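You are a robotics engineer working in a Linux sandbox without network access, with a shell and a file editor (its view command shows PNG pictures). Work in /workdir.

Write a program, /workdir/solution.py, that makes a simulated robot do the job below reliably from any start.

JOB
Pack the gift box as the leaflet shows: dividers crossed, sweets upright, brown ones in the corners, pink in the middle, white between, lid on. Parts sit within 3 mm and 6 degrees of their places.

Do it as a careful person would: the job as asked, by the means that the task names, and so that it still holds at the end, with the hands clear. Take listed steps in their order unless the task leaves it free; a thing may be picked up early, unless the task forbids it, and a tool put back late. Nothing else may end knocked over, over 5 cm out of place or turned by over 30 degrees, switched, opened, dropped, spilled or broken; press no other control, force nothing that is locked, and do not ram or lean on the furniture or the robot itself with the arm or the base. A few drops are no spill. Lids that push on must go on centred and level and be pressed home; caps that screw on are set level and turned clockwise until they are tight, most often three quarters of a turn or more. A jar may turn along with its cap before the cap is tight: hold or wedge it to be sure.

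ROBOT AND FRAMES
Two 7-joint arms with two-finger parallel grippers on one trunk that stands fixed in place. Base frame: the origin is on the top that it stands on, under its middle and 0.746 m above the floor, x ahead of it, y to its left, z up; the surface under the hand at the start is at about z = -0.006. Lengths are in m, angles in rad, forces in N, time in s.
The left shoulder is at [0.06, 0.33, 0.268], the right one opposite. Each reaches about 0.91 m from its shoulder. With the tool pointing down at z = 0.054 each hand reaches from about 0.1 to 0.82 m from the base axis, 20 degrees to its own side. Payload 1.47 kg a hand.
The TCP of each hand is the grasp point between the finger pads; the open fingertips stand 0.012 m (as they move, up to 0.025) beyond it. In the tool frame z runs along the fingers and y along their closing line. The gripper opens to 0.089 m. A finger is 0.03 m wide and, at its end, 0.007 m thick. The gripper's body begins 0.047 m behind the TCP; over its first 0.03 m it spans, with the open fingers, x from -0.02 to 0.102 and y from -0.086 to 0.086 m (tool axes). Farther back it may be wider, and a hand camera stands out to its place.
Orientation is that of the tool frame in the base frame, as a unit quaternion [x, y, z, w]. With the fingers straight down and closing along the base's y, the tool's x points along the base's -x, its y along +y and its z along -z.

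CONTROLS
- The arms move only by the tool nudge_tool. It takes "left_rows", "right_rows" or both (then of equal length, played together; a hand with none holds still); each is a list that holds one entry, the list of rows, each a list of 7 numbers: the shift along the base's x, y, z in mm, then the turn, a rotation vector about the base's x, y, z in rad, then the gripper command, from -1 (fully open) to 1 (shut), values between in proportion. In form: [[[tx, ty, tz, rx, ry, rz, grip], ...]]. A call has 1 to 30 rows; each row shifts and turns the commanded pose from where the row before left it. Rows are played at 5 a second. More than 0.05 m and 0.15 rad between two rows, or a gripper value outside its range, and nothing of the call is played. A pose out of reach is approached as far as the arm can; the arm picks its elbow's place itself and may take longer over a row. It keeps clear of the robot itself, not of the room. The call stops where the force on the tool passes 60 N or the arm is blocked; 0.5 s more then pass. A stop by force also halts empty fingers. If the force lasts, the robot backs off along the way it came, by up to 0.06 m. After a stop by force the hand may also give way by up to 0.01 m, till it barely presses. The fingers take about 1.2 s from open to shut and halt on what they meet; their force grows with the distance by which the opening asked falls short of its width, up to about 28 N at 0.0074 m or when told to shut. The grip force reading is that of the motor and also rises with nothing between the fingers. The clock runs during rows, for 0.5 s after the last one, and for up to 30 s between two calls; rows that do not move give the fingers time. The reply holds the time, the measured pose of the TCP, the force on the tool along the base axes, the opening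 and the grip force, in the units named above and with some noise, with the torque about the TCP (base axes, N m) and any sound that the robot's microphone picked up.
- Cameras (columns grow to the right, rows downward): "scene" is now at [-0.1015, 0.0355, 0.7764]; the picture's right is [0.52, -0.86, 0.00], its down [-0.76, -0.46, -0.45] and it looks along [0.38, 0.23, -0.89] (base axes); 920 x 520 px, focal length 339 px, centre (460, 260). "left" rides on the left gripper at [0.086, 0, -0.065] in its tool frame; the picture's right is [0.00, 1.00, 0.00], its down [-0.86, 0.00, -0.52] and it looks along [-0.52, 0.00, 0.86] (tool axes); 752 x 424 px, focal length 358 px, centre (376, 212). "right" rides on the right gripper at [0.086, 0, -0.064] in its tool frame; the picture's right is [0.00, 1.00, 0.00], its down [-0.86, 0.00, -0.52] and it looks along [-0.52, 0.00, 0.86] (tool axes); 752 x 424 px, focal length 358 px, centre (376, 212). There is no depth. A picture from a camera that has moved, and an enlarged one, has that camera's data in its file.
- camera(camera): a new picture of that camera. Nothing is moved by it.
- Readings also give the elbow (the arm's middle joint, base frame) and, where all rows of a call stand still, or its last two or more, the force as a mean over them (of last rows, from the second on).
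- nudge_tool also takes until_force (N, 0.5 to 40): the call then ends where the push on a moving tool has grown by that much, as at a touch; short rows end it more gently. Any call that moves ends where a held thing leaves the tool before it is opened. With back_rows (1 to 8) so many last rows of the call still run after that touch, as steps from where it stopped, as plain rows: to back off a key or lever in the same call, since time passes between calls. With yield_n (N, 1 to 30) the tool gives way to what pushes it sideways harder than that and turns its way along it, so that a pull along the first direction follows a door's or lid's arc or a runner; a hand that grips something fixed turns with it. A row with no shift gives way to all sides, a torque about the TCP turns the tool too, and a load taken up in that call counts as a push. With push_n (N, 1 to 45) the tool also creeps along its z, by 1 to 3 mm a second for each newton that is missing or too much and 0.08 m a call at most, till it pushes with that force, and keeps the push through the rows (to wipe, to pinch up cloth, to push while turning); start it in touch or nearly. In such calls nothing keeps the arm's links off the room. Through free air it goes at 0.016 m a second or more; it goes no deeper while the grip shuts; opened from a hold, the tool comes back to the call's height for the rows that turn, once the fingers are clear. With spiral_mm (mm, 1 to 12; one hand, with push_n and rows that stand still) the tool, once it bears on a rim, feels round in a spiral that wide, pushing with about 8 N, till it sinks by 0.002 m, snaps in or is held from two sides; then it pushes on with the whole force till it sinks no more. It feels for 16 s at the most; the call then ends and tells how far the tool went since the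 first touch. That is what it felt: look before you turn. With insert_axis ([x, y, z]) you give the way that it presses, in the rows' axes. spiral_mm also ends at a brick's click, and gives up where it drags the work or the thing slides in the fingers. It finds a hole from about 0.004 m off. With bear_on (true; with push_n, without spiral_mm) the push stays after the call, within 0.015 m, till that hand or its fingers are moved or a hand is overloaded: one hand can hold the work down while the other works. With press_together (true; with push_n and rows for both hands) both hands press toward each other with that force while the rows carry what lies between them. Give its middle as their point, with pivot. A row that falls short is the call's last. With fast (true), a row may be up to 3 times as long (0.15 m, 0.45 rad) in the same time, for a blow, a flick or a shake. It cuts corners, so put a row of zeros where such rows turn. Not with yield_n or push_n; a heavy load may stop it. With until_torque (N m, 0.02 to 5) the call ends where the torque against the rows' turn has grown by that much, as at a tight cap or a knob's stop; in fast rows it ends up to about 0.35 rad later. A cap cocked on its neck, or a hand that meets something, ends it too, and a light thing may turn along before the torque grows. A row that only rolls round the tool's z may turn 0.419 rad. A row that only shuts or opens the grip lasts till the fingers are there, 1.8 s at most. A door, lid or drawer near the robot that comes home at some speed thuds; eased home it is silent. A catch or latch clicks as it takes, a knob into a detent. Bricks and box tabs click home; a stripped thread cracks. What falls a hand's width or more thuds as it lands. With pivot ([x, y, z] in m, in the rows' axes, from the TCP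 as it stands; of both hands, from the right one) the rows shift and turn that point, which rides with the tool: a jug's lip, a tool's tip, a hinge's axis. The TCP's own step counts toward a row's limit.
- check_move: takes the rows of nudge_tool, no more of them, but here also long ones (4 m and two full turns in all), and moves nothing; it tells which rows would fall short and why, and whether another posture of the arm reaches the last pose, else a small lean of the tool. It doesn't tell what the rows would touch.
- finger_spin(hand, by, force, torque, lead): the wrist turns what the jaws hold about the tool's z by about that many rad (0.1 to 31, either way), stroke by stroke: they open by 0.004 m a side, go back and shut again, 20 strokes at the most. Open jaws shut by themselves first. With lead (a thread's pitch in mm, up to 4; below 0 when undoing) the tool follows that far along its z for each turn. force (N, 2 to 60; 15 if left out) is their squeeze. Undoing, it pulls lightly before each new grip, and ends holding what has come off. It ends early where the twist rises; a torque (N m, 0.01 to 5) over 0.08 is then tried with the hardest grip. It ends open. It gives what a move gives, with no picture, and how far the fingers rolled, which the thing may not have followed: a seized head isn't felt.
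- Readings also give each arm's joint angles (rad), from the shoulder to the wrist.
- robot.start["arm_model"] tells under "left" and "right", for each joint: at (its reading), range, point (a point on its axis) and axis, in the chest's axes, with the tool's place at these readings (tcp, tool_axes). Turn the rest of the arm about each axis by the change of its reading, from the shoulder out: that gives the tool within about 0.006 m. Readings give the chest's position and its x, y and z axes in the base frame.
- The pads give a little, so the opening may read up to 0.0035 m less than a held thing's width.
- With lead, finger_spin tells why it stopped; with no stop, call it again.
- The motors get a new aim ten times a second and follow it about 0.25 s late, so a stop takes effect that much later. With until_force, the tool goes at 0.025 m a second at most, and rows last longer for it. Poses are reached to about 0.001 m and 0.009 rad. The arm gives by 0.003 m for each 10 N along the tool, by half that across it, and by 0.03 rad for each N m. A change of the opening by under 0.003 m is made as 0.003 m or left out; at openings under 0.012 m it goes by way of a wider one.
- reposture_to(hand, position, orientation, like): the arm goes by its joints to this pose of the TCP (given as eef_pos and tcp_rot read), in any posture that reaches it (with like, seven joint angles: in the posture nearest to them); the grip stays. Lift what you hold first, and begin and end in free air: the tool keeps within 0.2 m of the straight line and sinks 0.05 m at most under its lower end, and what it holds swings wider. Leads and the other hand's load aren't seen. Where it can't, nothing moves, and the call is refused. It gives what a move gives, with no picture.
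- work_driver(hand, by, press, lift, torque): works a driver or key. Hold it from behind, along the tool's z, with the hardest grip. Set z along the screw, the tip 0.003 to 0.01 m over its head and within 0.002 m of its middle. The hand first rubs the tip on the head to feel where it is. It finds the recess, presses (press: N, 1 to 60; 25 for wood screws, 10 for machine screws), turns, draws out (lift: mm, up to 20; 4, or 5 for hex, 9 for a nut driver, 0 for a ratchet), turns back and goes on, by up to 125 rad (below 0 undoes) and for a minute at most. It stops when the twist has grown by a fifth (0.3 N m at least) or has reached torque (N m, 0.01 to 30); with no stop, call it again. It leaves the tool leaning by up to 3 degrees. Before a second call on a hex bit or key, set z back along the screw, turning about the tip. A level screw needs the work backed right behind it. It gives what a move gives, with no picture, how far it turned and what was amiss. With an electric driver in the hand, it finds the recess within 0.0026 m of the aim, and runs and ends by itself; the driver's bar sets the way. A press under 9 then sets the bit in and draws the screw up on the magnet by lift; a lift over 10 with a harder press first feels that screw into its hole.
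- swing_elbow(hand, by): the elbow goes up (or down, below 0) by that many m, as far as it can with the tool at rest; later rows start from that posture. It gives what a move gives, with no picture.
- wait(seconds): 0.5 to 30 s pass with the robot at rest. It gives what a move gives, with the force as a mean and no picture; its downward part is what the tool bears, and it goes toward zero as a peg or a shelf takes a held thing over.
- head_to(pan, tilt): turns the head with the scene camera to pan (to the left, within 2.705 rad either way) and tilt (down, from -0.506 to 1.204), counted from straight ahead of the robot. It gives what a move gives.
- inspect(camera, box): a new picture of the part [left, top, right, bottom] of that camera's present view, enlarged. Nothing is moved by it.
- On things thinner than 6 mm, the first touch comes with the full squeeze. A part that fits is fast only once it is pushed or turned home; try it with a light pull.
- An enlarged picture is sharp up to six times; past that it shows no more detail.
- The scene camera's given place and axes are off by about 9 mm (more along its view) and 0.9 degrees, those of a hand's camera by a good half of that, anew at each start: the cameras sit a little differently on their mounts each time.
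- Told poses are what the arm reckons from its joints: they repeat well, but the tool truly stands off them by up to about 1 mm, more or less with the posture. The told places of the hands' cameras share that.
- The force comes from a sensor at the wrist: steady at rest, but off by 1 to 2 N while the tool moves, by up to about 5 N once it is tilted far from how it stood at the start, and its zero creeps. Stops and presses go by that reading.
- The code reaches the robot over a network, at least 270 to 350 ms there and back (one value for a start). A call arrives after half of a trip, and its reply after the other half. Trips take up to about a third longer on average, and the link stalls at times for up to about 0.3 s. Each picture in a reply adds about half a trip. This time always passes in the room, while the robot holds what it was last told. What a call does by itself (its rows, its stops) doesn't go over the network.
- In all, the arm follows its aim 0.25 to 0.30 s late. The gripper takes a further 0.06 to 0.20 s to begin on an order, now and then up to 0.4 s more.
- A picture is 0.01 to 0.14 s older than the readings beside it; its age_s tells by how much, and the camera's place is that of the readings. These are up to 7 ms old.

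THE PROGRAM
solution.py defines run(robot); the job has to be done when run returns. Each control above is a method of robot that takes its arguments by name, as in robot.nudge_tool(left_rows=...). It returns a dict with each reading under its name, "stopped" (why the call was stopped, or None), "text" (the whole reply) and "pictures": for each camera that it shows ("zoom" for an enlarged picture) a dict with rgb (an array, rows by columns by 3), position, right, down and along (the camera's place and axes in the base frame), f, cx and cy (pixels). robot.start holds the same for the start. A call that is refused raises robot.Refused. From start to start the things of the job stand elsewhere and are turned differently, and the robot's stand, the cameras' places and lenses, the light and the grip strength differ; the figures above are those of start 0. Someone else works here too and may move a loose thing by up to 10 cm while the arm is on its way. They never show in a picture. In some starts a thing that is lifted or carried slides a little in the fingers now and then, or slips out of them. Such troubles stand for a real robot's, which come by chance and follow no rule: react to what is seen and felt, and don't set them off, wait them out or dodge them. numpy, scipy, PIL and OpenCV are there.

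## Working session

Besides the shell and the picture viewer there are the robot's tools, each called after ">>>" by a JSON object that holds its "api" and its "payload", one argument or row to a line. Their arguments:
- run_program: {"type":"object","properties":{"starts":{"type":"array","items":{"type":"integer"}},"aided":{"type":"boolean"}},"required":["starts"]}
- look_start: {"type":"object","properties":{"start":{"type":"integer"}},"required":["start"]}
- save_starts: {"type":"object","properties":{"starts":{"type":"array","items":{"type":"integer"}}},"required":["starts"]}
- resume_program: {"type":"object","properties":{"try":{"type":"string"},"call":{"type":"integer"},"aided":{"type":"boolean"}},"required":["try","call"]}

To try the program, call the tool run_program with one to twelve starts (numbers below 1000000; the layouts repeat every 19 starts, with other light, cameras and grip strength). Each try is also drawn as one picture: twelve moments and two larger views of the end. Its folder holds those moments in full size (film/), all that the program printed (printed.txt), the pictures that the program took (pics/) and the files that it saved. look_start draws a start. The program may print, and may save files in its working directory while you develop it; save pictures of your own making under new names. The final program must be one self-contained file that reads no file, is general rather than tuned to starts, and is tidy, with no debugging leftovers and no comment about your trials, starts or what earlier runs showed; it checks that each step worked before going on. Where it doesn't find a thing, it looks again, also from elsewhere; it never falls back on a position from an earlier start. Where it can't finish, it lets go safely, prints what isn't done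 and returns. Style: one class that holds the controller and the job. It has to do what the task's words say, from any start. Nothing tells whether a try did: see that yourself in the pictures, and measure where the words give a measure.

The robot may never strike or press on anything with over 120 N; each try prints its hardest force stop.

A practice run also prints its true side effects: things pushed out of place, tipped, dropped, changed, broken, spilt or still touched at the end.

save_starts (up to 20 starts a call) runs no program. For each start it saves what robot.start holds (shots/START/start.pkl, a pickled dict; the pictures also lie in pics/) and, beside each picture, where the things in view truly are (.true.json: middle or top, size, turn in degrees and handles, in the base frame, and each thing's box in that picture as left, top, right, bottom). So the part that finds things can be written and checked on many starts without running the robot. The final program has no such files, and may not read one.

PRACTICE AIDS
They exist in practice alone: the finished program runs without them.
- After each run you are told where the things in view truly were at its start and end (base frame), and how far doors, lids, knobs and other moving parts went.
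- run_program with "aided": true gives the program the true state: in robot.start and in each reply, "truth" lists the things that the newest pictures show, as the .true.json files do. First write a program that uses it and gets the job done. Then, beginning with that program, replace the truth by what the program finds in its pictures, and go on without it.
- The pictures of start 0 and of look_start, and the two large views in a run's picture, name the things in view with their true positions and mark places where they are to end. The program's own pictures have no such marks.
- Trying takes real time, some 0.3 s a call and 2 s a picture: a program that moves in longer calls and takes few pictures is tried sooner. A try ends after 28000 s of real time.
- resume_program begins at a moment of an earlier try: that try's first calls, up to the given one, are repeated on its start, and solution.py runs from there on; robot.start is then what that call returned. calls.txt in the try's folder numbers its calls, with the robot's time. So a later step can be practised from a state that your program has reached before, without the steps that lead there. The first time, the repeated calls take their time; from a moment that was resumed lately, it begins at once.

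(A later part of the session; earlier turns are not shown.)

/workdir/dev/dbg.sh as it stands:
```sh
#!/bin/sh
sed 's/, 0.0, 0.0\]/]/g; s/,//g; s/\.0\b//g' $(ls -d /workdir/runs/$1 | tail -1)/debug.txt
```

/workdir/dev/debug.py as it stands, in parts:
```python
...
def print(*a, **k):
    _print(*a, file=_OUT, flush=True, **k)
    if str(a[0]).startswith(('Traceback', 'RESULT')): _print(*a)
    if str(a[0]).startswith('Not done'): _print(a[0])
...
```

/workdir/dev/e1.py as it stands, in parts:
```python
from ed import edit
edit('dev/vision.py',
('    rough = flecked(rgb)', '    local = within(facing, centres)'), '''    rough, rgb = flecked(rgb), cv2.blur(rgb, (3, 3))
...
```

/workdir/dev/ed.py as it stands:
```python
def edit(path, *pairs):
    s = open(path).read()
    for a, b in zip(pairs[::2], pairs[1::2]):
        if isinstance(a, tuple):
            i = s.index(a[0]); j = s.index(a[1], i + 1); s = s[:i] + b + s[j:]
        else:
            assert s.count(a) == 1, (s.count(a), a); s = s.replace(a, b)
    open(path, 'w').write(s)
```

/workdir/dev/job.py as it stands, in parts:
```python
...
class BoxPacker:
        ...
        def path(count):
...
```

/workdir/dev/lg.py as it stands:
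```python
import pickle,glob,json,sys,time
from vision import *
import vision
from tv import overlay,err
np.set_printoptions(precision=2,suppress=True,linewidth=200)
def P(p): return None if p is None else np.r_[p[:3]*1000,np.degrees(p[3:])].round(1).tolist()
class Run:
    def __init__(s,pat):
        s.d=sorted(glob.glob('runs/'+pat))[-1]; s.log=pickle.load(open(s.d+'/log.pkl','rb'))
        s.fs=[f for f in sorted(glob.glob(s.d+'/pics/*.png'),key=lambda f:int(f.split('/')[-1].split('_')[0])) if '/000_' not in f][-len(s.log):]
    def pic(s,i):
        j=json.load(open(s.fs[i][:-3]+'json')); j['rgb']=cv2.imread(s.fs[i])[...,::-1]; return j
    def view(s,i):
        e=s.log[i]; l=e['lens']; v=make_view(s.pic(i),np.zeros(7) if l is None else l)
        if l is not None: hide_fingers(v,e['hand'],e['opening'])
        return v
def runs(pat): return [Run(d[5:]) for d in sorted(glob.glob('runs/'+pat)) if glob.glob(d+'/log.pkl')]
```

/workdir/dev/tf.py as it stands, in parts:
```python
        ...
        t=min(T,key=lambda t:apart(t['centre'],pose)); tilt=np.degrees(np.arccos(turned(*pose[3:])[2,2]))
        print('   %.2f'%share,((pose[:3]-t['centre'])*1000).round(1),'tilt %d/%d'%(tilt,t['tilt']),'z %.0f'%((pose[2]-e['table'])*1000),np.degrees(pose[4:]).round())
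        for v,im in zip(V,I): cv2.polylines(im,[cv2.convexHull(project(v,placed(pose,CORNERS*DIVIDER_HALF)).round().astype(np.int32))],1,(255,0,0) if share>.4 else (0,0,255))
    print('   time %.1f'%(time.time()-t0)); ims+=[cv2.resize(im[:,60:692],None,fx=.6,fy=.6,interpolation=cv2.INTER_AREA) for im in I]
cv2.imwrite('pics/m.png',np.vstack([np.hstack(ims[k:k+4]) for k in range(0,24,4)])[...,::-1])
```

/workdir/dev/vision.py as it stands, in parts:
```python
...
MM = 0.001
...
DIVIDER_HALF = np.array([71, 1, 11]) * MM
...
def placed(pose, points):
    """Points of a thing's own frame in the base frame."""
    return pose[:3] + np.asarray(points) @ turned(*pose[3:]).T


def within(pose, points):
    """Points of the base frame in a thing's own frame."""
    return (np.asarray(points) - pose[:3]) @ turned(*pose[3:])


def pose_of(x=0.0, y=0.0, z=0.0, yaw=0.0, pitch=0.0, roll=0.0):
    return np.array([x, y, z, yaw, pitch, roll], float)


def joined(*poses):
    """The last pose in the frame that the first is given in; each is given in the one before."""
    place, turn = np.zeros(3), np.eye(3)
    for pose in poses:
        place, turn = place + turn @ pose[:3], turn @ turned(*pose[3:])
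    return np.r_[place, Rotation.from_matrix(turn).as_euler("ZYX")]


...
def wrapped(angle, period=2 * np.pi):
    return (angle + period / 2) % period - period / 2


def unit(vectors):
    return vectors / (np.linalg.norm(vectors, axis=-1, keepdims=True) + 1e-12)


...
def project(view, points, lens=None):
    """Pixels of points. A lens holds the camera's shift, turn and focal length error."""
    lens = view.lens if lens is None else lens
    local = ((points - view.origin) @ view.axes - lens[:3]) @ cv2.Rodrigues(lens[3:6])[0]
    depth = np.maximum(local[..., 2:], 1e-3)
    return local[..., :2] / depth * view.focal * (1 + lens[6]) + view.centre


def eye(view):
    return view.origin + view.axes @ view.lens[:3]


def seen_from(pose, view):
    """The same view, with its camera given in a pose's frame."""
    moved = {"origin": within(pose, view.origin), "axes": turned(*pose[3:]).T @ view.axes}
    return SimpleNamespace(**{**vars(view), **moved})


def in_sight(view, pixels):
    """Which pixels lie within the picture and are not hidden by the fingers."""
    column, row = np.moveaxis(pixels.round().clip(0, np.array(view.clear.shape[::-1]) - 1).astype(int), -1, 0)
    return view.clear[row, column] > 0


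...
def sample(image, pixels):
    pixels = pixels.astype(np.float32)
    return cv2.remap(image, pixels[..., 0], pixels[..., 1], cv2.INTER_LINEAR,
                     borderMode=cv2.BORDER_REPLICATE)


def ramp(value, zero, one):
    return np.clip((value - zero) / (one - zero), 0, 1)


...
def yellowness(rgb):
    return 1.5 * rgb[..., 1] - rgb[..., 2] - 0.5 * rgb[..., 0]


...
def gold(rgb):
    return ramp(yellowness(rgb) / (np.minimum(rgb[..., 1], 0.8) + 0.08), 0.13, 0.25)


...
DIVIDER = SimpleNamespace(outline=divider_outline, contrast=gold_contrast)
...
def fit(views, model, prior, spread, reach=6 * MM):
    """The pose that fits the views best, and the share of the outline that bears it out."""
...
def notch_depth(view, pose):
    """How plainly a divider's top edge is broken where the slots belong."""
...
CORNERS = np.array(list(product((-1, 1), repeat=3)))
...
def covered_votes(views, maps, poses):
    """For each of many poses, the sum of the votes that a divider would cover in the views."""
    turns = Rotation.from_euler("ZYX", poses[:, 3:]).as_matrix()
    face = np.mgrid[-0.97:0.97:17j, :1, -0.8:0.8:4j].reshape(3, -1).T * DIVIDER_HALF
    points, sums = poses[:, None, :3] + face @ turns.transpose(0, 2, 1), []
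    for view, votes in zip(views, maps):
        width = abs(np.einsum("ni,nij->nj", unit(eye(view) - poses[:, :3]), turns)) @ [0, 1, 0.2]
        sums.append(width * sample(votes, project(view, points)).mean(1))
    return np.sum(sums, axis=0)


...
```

View /workdir/pics/m.png

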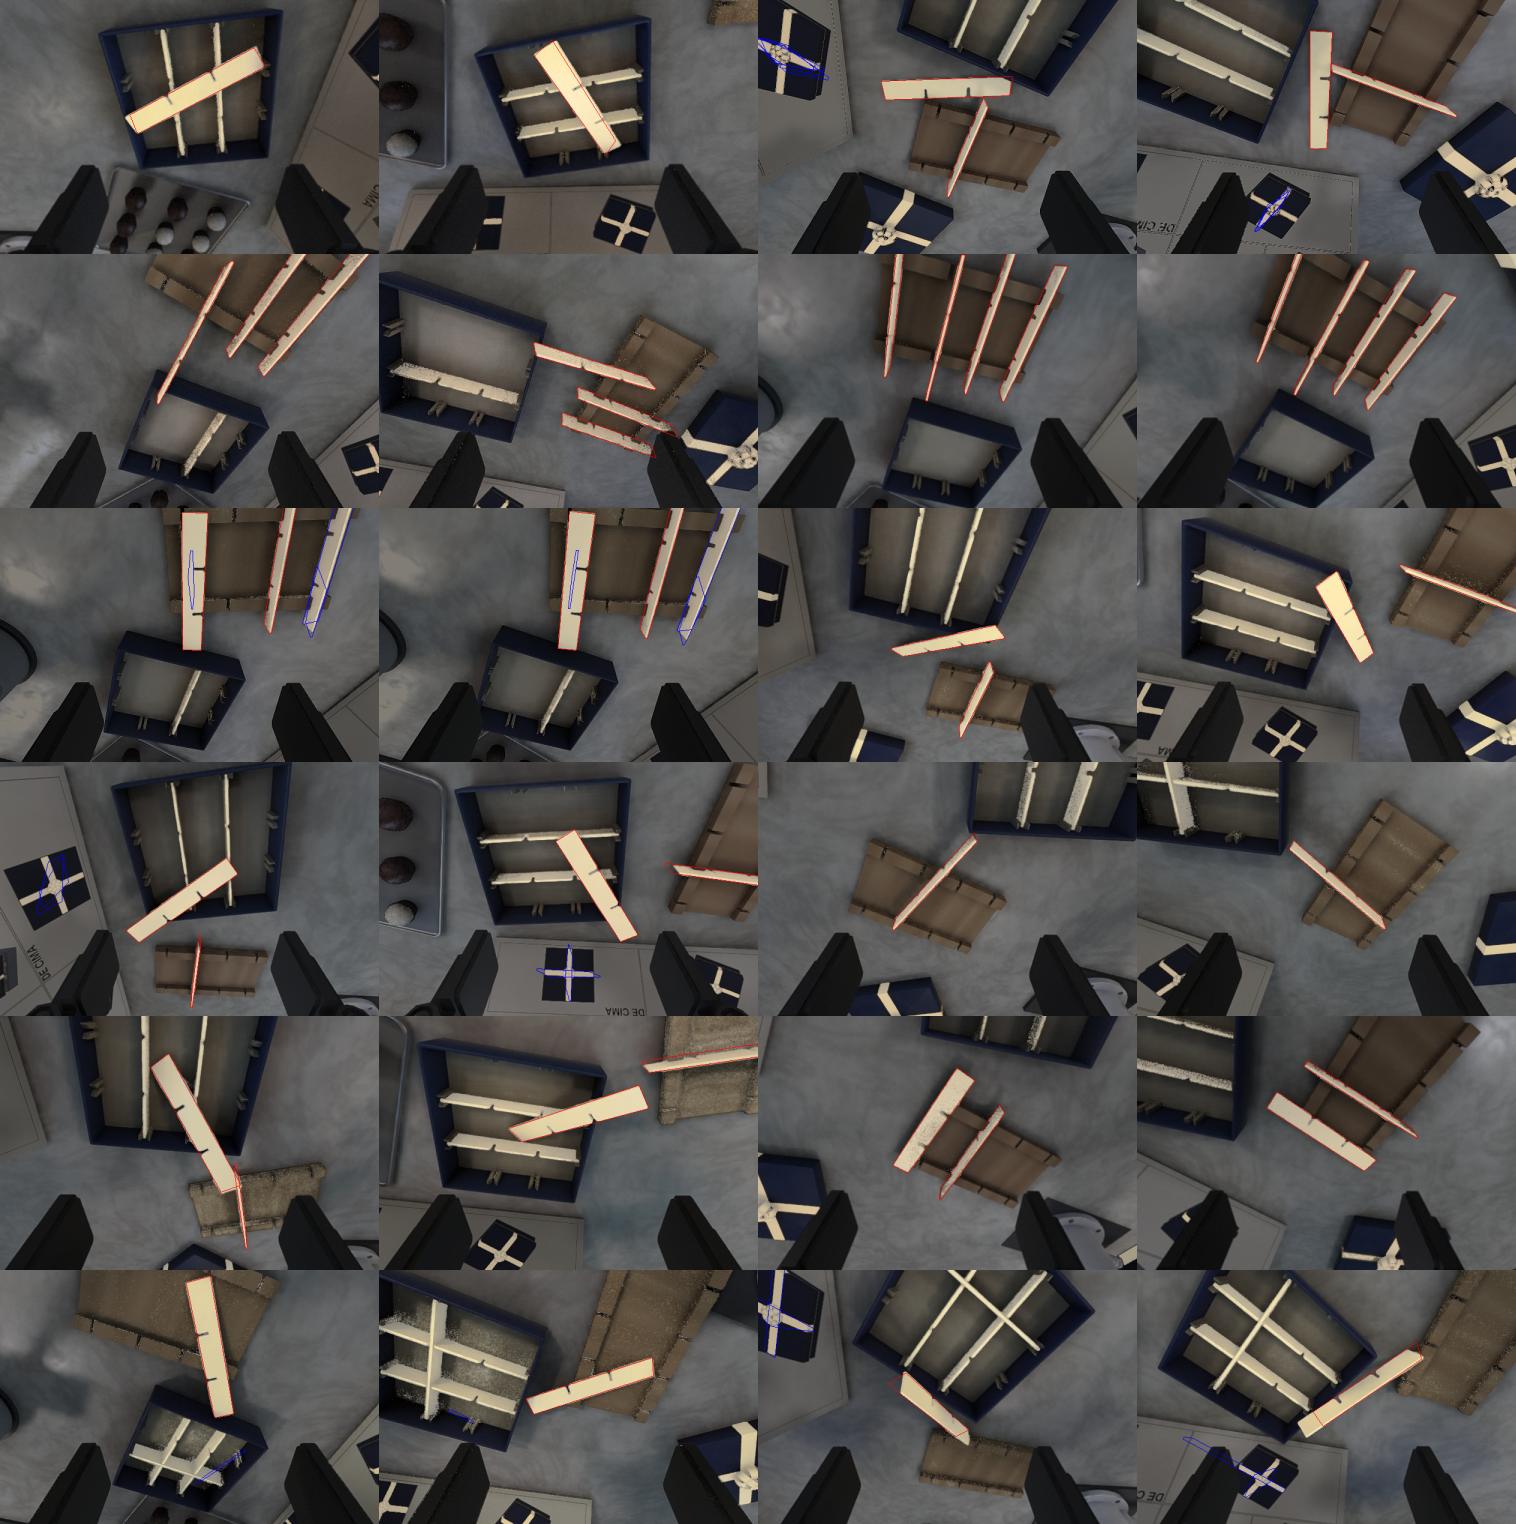

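```bash
cd /workdir && python - <<'E'
import sys; sys.path.insert(0,'dev')
from ed import edit
edit('dev/vision.py',
'''        width = abs(np.einsum("ni,nij->nj", unit(eye(view) - poses[:, :3]), turns)) @ [0, 1, 0.2]
        sums.append(width * sample''','''        sight = np.einsum("ni,nij->nj", eye(view) - poses[:, :3], turns)
        size = abs(sight) @ [0, 1, 0.2] / np.linalg.norm(sight, axis=1) ** 3
        sums.append(size * sample''',
'face = np.mgrid[-0.97:0.97:17j, :1, -0.8:0.8:4j]','face = np.mgrid[-1:1:17j, :1, -0.95:0.95:5j]')
edit('dev/tf.py',"np.degrees(pose[4:]).round())","np.degrees(pose[4:]).round(),np.array([[notch_depth(v,joined(pose,pose_of(roll=a))) for v in V] for a in (0,np.pi)]).ravel())",
"        print('   %.2f'","        if share>.4: print('   %.2f'","print('   time %.1f'%(time.time()-t0)); ","")
E
python dev/tf.py; python - <<'E'
import sys; sys.path.insert(0,'dev')
from lg import *
r=Run('065_start8')
for e in r.log[-4:]: print([(t['centre'],t['tilt']) for t in e['truth'] if 'divider' in t['name']])
E
dev/dbg.sh 065_start8 | sed -n '/pack_divider \[1\] call 5/,/call 110/p' | cut -c1-170
```

```text
runs/065_start10 2
   0.90 [ 0.6 -0.6  1.8] tilt 94/87 z 34 [ 8. 95.] [0.11 0.04 1.06 1.64]
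runs/065_start11 2
   0.90 [-0.1 -0.1  0.9] tilt 86/90 z 2 [ 0. 86.] [0.1  0.02 0.57 0.57]
   0.88 [0.8 0.7 0.3] tilt 0/180 z 18 [-0. -0.] [0.05 0.06 0.33 0.34]
runs/065_start12 1
   0.83 [-0.8 -0.5  2. ] tilt 0/180 z 19 [0. 0.] [0.03 0.03 0.72 0.81]
   0.95 [ 0.1 -0.6  1. ] tilt 14/14 z 36 [-15.  -1.] [0.89 0.63 0.12 0.06]
runs/065_start15 0
   0.88 [ 1.4 -0.3 -0.6] tilt 0/180 z 16 [-0.  0.] [0.03 0.04 0.81 0.96]
   0.68 [-1.   7.2  1.7] tilt 0/180 z 19 [1. 0.] [0.03 0.07 0.29 0.49]
   0.97 [1.5 0.  0.3] tilt 0/0 z 26 [0. 0.] [0.95 0.9  0.23 0.06]
   0.65 [-0.9  8.   0.6] tilt 1/0 z 18 [ 0. -1.] [0.44 0.42 0.05 0.13]
runs/065_start17 1
   0.79 [-1.5  0.5  1. ] tilt 101/90 z 17 [   1. -102.] [0.02 0.02 0.84 0.74]
   0.84 [-2.9  0.8  2. ] tilt 0/180 z 19 [-1. -0.] [0.02 0.04 0.44 0.44]
   0.57 [  2.4 -44.3  34.7] tilt 72/180 z 52 [-46. -64.] [0.01 0.01 0.03 0.01]
runs/065_start20 2
   0.91 [0.4 0.1 0. ] tilt 70/109 z 31 [-21. -69.] [0.07 0.05 0.29 0.65]
   0.77 [0.5 0.6 0.8] tilt 1/180 z 19 [1. 1.] [0.07 0.03 0.13 0.16]
runs/065_start22 2
   0.94 [ 0.3 -0.8  1.5] tilt 87/86 z 38 [ -7. -87.] [1.62 2.34 0.07 0.04]
   0.53 [ -0.5 -28.8   2.9] tilt 1/180 z 20 [-0.  1.] [0.06 0.05 0.1  0.11]
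runs/065_start28 3
   0.90 [-0.1  0.7  1.6] tilt 0/179 z 27 [-1.  0.] [0.03 0.07 0.18 0.31]
runs/065_start33 2
   0.88 [0.8 0.4 0.1] tilt 80/100 z 33 [-21. -79.] [0.04 0.05 1.19 1.  ]
   0.67 [ 0.9 -3.   1.4] tilt 1/180 z 18 [ 0. -1.] [0.04 0.02 0.05 0.4 ]
runs/065_start37 2
   0.91 [-0.   0.6  0.9] tilt 86/90 z 17 [-0. 86.] [0.73 1.35 0.04 0.02]
   0.64 [-0.6 -6.5  1.6] tilt 0/180 z 19 [0. 0.] [0.03 0.04 0.16 0.12]
runs/065_start7 3
   0.97 [0.2 0.8 1.4] tilt 85/86 z 17 [-6. 86.] [0.76 0.94 0.04 0.02]
runs/065_start8 3
   0.94 [-0.3  0.4  1.3] tilt 27/153 z 40 [-24. -14.] [0.14 0.04 0.36 0.85]
[([0.292, 0.031, 0.009], 0), ([0.332, 0.005, 0.009], 0), ([0.298, -0.002, 0.009], 180), ([0.329, 0.113, 0.033], 153)]
[([0.292, 0.031, 0.009], 0), ([0.332, 0.005, 0.009], 0), ([0.298, -0.002, 0.009], 180), ([0.329, 0.113, 0.033], 153)]
[([0.292, 0.031, 0.009], 0), ([0.332, 0.005, 0.009], 0), ([0.298, -0.002, 0.009], 180), ([0.329, 0.113, 0.033], 153)]
[([0.292, 0.031, 0.009], 0), ([0.332, 0.005, 0.009], 0), ([0.298, -0.002, 0.009], 180), ([0.329, 0.113, 0.033], 153)]
>> pack_divider [1] call 57 t 137.8
   check ['left_rows'] left hand would fall short: row 5 (row 5: the arm would meet the robot's body; short by 0.02 m and 0 rad; another posture of the
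   check ['left_rows'] left hand would fall short: row 7 (row 7: the arm would meet the robot's body; short by 0.02 m and 0 rad; another posture of the
   check ['left_rows'] left hand would fall short: row 7 (row 7: the arm would meet the robot's body; short by 0.02 m and 0 rad; another posture of the
   check ['left_rows'] left hand would fall short: row 5 (row 5: the arm would meet the robot's body; short by 0.02 m and 0 rad; another posture of the
  plan left [216.4 244.2 11.3 79.3] [0 0 -2 0 -14.3 0] [-24 0 15 90]
   look 13 call 64 left approach
RESULT trouble pack_divider [1] call 64 it is not where it was seen
>> recover [] call 64 t 144.8
   TRUTH divi 1.6 z4; divi@[0.287 0.222 0.011] t180!; divi@[0.331 0.214 0.011] t180!
>> pack_divider [1] call 64 t 144.8
   look 14 call 68 scene sightings
   look 15 call 70 left sightings
   check ['left_rows'] left hand would fall short: row 3 (row 3: joint 2 4 at its end (1 is at the shoulder); short by 0.031 m and 0 rad; another post
   check ['left_rows'] left hand would fall short: row 6 (row 6: joint 2 4 at its end (1 is at the shoulder); short by 0.029 m and 0 rad; another post
   check ['left_rows'] left hand would fall short: row 6 (row 6: joint 2 4 at its end (1 is at the shoulder); short by 0.029 m and 0 rad; another post
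   check ['left_rows'] left hand would fall short: row 3 (row 3: joint 2 4 at its end (1 is at the shoulder); short by 0.031 m and 0 rad; another post
  plan left [196.6 238.9 11.3 79.6] [0 0 -2 0 -14.3 0] [-24 0 15 90]
   look 16 call 77 left approach
   check ['left_rows'] left hand would fall short: row 2 (row 2: joint 2 4 at its end (1 is at the shoulder); short by 0.029 m and 0 rad; another post
   check ['left_rows'] left hand would fall short: row 7 (row 7: joint 2 4 at its end (1 is at the shoulder); short by 0.03 m and 0 rad; another postu
   check ['left_rows'] left hand would fall short: row 7 (row 7: joint 2 4 at its end (1 is at the shoulder); short by 0.03 m and 0 rad; another postu
   check ['left_rows'] left hand would fall short: row 2 (row 2: joint 2 4 at its end (1 is at the shoulder); short by 0.029 m and 0 rad; another post
  plan left [198.1 239.2 11.3 79.8] [0 0 -2 0 -14.3 0] [-24 0 15 90]
   look 17 call 84 left approach
>> take [0] call 84 t 179.4
    settle [0.4 0 -0 -0.3 0.3 -0] jaw 19.6/0.1
    jaw 0 -> 2.3/17.6
>> line_up [] call 90 t 194.7
   look 18 call 93 left line_up
    fit measure_held DIV [-4.1 0.4 2.5 -0.2 13.2 0] d [0.4 0.4 0 -0.2 -0.9 0] 0.64
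    fit measure_box BOX [311.1 15.1 -5.5 -33.4] d [0.3 -0 0.2 0] 0.87
   look 19 call 95 left line_up
    fit measure_held DIV [-12.1 0 4.5 -0.2 12.5 -0] d [0.5 -0.4 0 0 -0.7 0] 0.58
    fit measure_box BOX [311.1 15.1 -5.5 -33.4] d [-0 -0 0.1 0] 0.87
   look 20 call 97 left line_up
    fit measure_held DIV [-3.6 0.2 2.8 -0 10.5 -0] d [0.8 0.2 0 0.1 -2 0] 0.7
    fit measure_box BOX [311.1 15.3 -5.5 -33.4] d [0.1 0.2 0.1 -0] 0.87
   look 21 call 99 left line_up
    fit measure_held DIV [-3.3 0.1 2.7 0 10.6 -0] d [0 -0.1 0 0.1] 0.7
    fit measure_box BOX [311.2 15.2 -5.6 -33.4] d [0.1 -0.1 0 0] 0.88
    settle [-0.5 -0.3 -0.4 -0.1 0.1 0.1] jaw 2.3/17.3
   look 22 call 104 left line_up
    fit measure_held DIV [-5.9 0.3 3.3 -0.2 9.8 -0] d [0.6 0.2 0 -0.2 -0.8 0] 0.56
    fit measure_box BOX [312.2 17.6 -5.5 56.3] d [1 2.4 0.1 89.6] 0.9
   look 23 call 107 left line_up
    fit measure_held DIV [-9.8 0.5 4 0.3 9.4 -0] d [0.1 0.1 0 0.4 -0.4 0] 0.51
    fit measure_box BOX [312.1 17.5 -5.5 -33.7] d [-0 -0.1 0.2 0] 0.9
   look 24 call 109 left line_up
    fit measure_held DIV [-5.1 0.5 3.3 0.4 8.6 -0] d [0.4 -0 0 0.1 -0.8 0] 0.6
    fit measure_box BOX [312.1 17.7 -5.5 -33.7] d [-0 0.2 0.1 0] 0.9
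RESULT trouble pack_divider [1] call 110 it does not keep still
```

```bash
cd /workdir && for d in runs/065_*; do echo -n "${d#*start}: "; grep "measure_held\|>> take" $d/debug.txt | sed 's/>> take.*/|/; s/.*DIV \[\([^,]*\), \([^,]*\), \([^,]*\), \([^,]*\), \([^,]*\),.*\] /(\1 z\3 p\5 /; s/[0-9]$/&)/' | tr -d '\n'; echo; done; python - <<'E'
import sys; sys.path.insert(0,'dev')
from lg import *
r=Run('065_start8'); ims=[]
for i in (10,18,19,24):
    v=r.view(i); e=r.log[i]; im=(v.rgb*200).clip(0,255).astype(np.uint8).copy()
    f=[f for f in e['fits'] if f[0]=='DIV'][0]
    cv2.polylines(im,[cv2.convexHull(project(seen_from(e['hand'],v),placed(f[2],CORNERS*DIVIDER_HALF)).round().astype(np.int32))],1,(255,0,0)); ims.append(im[:,200:560])
cv2.imwrite('pics/m.png',np.hstack(ims)[...,::-1])
E
```

```text
10: |(0.4 z7.2 p0.0 0.7)(0.2 z7.2 p0.3 0.7)|(-0.5 z2.0 p-13.9 0.71)(-0.5 z2.0 p-13.4 0.73)|
11: |(-0.8 z7.2 p-0.2 0.72)(-0.6 z7.2 p-0.0 0.74)|(-0.6 z6.1 p0.2 0.7)(-1.1 z6.1 p0.1 0.72)|
12: |(0.6 z6.8 p-0.1 0.66)(0.1 z6.8 p-0.0 0.66)|
15: |
17: |(-0.3 z6.8 p0.0 0.7)(-0.5 z6.8 p0.1 0.72)|
20: |(-0.1 z7.1 p0.3 0.66)(0.3 z7.1 p0.1 0.7)|(-0.2 z6.9 p0.5 0.66)(-0.0 z6.9 p0.4 0.66)|
22: |(0.5 z7.0 p0.1 0.66)(0.3 z7.0 p0.3 0.66)|(0.9 z6.8 p-0.0 0.66)(1.1 z6.8 p0.1 0.66)|
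28: |(0.1 z6.5 p-0.1 0.68)(0.0 z6.5 p-0.3 0.68)|(-0.1 z6.5 p0.3 0.72)(-0.6 z6.5 p0.3 0.7)|(0.4 z6.3 p-0.5 0.72)(0.8 z6.3 p-0.0 0.66)||
33: |(0.6 z6.6 p0.0 0.76)(0.6 z6.6 p-0.0 0.68)|(0.0 z6.8 p0.1 0.7)(-0.2 z6.8 p0.4 0.78)|
37: |(0.5 z6.8 p0.6 0.66)(-0.1 z6.8 p0.4 0.66)|(-0.2 z6.9 p0.2 0.66)(-0.4 z6.9 p0.1 0.62)|
7: |(-0.5 z6.9 p0.3 0.68)(-0.0 z6.9 p-0.2 0.66)|(-0.0 z1.4 p-13.9 0.71)(-0.2 z1.3 p-13.3 0.71)|(-0.2 z6.5 p0.3 0.7)(0.0 z6.5 p0.4 0.7)|
8: |(0.1 z6.4 p-0.3 0.68)(-0.0 z6.4 p-0.4 0.68)|(-4.1 z2.5 p13.2 0.64)(-12.1 z4.5 p12.5 0.58)(-3.6 z2.8 p10.5 0.7)(-3.3 z2.7 p10.6 0.7)(-5.9 z3.3 p9.8 0.56)(-9.8 z4.0 p9.4 0.51)(-5.1 z3.3 p8.6 0.6)|(0.9 z1.1 p14.3 0.66)(0.5 z1.2 p14.5 0.68)|(-2.4 z6.4 p0.3 0.74)(-2.4 z6.4 p0.3 0.74)(-2.9 z6.4 p0.1 0.74)|
```

View /workdir/pics/m.png

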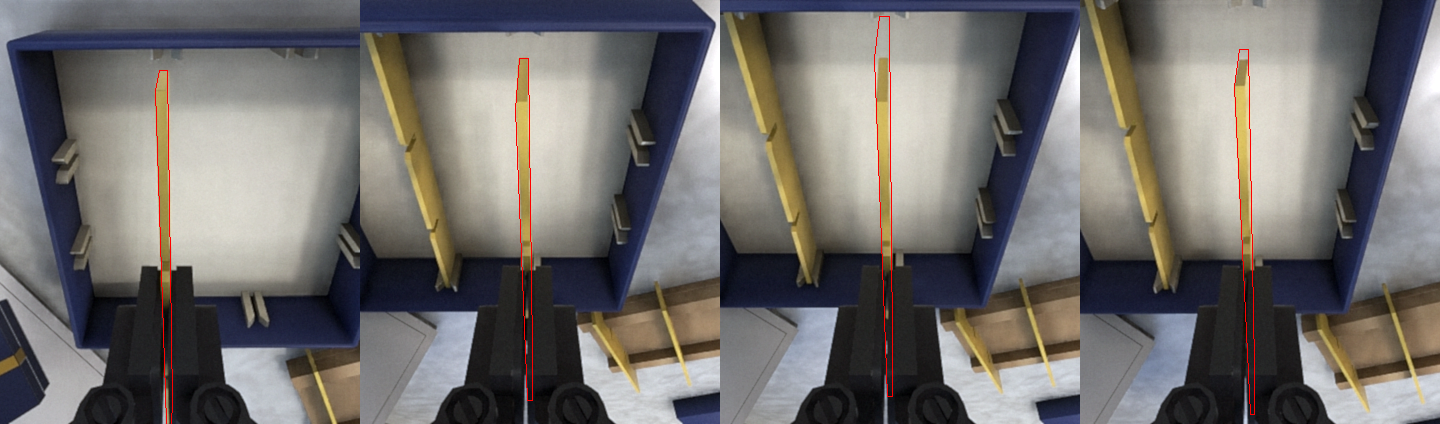

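```bash
cd /workdir && cat > dev/th.py <<'E'
from lg import *
def slid2(view, pose, reach):
    shifts = np.arange(-reach, reach, 0.1 * MM)
    score = 0
    for end, level in product((-1, 1), (-1, 1)):
        corners = DIVIDER_HALF * [end, 0, level * 0.97] + np.outer(shifts, [1, 0, 0])
        pixels = project(view, placed(pose, [corners + [way * end * 0.5 * MM, 0, 0] for way in (-1, 1)]))
        rgb=sample(view.rgb, pixels)
        inside, outside = yellowness(rgb).clip(0)
        score += np.sqrt(((inside - outside)*ramp(gold(rgb[0]),0,.5)).clip(0.01)) * in_sight(view, pixels[1, len(shifts) // 2])
    return joined(pose, pose_of(shifts[np.argmax(gaussian_filter1d(score, 3) - abs(shifts))]))
A=[]
for r in runs('06[145]_*'):
    last=-5
    for i,e in enumerate(r.log):
        f=[f for f in e.get('fits',[]) if f[0]=='DIV']
        if e['where']!='line_up' or not f: continue
        if i!=last+1: h=f[0][1]; A.append([])
        last=i; v=seen_from(e['hand'],r.view(i)); o=[]
        for s in (slid_to_corners,slid2):
            p,sh=fit([v],DIVIDER,s(v,h,.012),[5*MM,.5*MM,0,.01,0,0],1.2*MM); o.append(p[0]*1000)
        A[-1].append((r.d,i,*o,sh))
for a in A:
    X=np.array([x[2:] for x in a])
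    if np.ptp(X[:,:2])>.8 or abs(wrapped(X[:,1],48)).max()>2: print(a[0][:2],X.T.round(1).tolist())
print(len(A))
E
python dev/th.py
```

```text
('runs/061_start0', 26) [[-4.4, -4.1, -4.2], [-4.4, -4.1, -4.2], [0.6, 0.7, 0.7]]
('runs/061_start16', 17) [[47.1, 43.3], [47.1, 47.3], [0.3, 0.2]]
('runs/061_start4', 21) [[-4.1], [-4.1], [0.0]]
('runs/061_start5', 26) [[1.7], [13.8], [0.1]]
('runs/061_start6', 11) [[-2.1, -2.3], [-2.1, -2.3], [0.8, 0.8]]
('runs/065_start37', 10) [[0.6, -0.1], [-3.4, -0.1], [0.5, 0.7]]
('runs/065_start8', 18) [[-4.3, -4.5, -4.5, -4.2, -9.0, -8.9, -8.9], [-4.3, -4.5, -4.5, -4.2, -9.0, -8.9, -8.9], [0.6, 0.6, 0.6, 0.6, 0.5, 0.6, 0.6]]
('runs/065_start8', 34) [[-2.3, -2.3, -2.8], [-2.3, -2.3, -2.8], [0.7, 0.7, 0.7]]
82
```

```bash
cd /workdir && cat > dev/th2.py <<'E'
from lg import *
for r in runs(sys.argv[1]):
    out=[]
    for i,e in enumerate(r.log):
        f=[f for f in e.get('fits',[]) if f[0]=='DIV']
        if e['where']!='line_up' or not f: continue
        T=[t for t in e['truth'] or [] if 'divider' in t['name'] and t['centre'][2]>.035]
        if not T: out.append('%d:-'%i); continue
        t=T[0]; d=within(joined(e['hand'],f[0][2]),t['centre'])*1000; tl=min(t['tilt'],180-t['tilt'])
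        if abs(d).max()>float(sys.argv[2]) or tl>1: out.append('%d:x%.1f err%s t%d'%(i,f[0][2][0]*1000,d.round(1),tl))
    print(r.d,*[o for o in out if not o.endswith('-')],sum(o.endswith('-') for o in out))
E
python dev/th2.py '06[145]_*' 1.8
```

```text
runs/061_start0 26:x-4.4 err[ 4.1  0.3 -2.8] t0 27:x-4.1 err[ 3.7  0.3 -2.7] t0 28:x-4.2 err[ 4.3  0.5 -2.2] t0 0
runs/061_start14 0
runs/061_start16 0
runs/061_start2 0
runs/061_start28 0
runs/061_start3 0
runs/061_start32 0
runs/061_start4 1
runs/061_start5 1
runs/061_start52 0
runs/061_start6 0
runs/061_start70 29:x-0.7 err[-0.3  0.4 -1.9] t0 30:x-0.7 err[ 0.1  0.4 -2.3] t0 0
runs/064_start14 0
runs/064_start70 0
runs/065_start10 0
runs/065_start11 0
runs/065_start12 0
runs/065_start15 0
runs/065_start17 0
runs/065_start20 0
runs/065_start22 0
runs/065_start28 0
runs/065_start33 0
runs/065_start37 0
runs/065_start7 0
runs/065_start8 18:x-4.1 err[  4.1  -0.6 -14. ] t0 19:x-12.1 err[ 11.9   0.2 -14.3] t1 20:x-3.6 err[  2.5  -0.4 -14.9] t2 21:x-3.3 err[  2.3  -0.3 -14.6] t4 22:x-5.9 err[  7.   -0.  -12.7] t5 23:x-9.8 err[  9.8  -0.3 -12.5] t4 24:x-5.1 err[  5.3  -0.7 -13. ] t4 0
```

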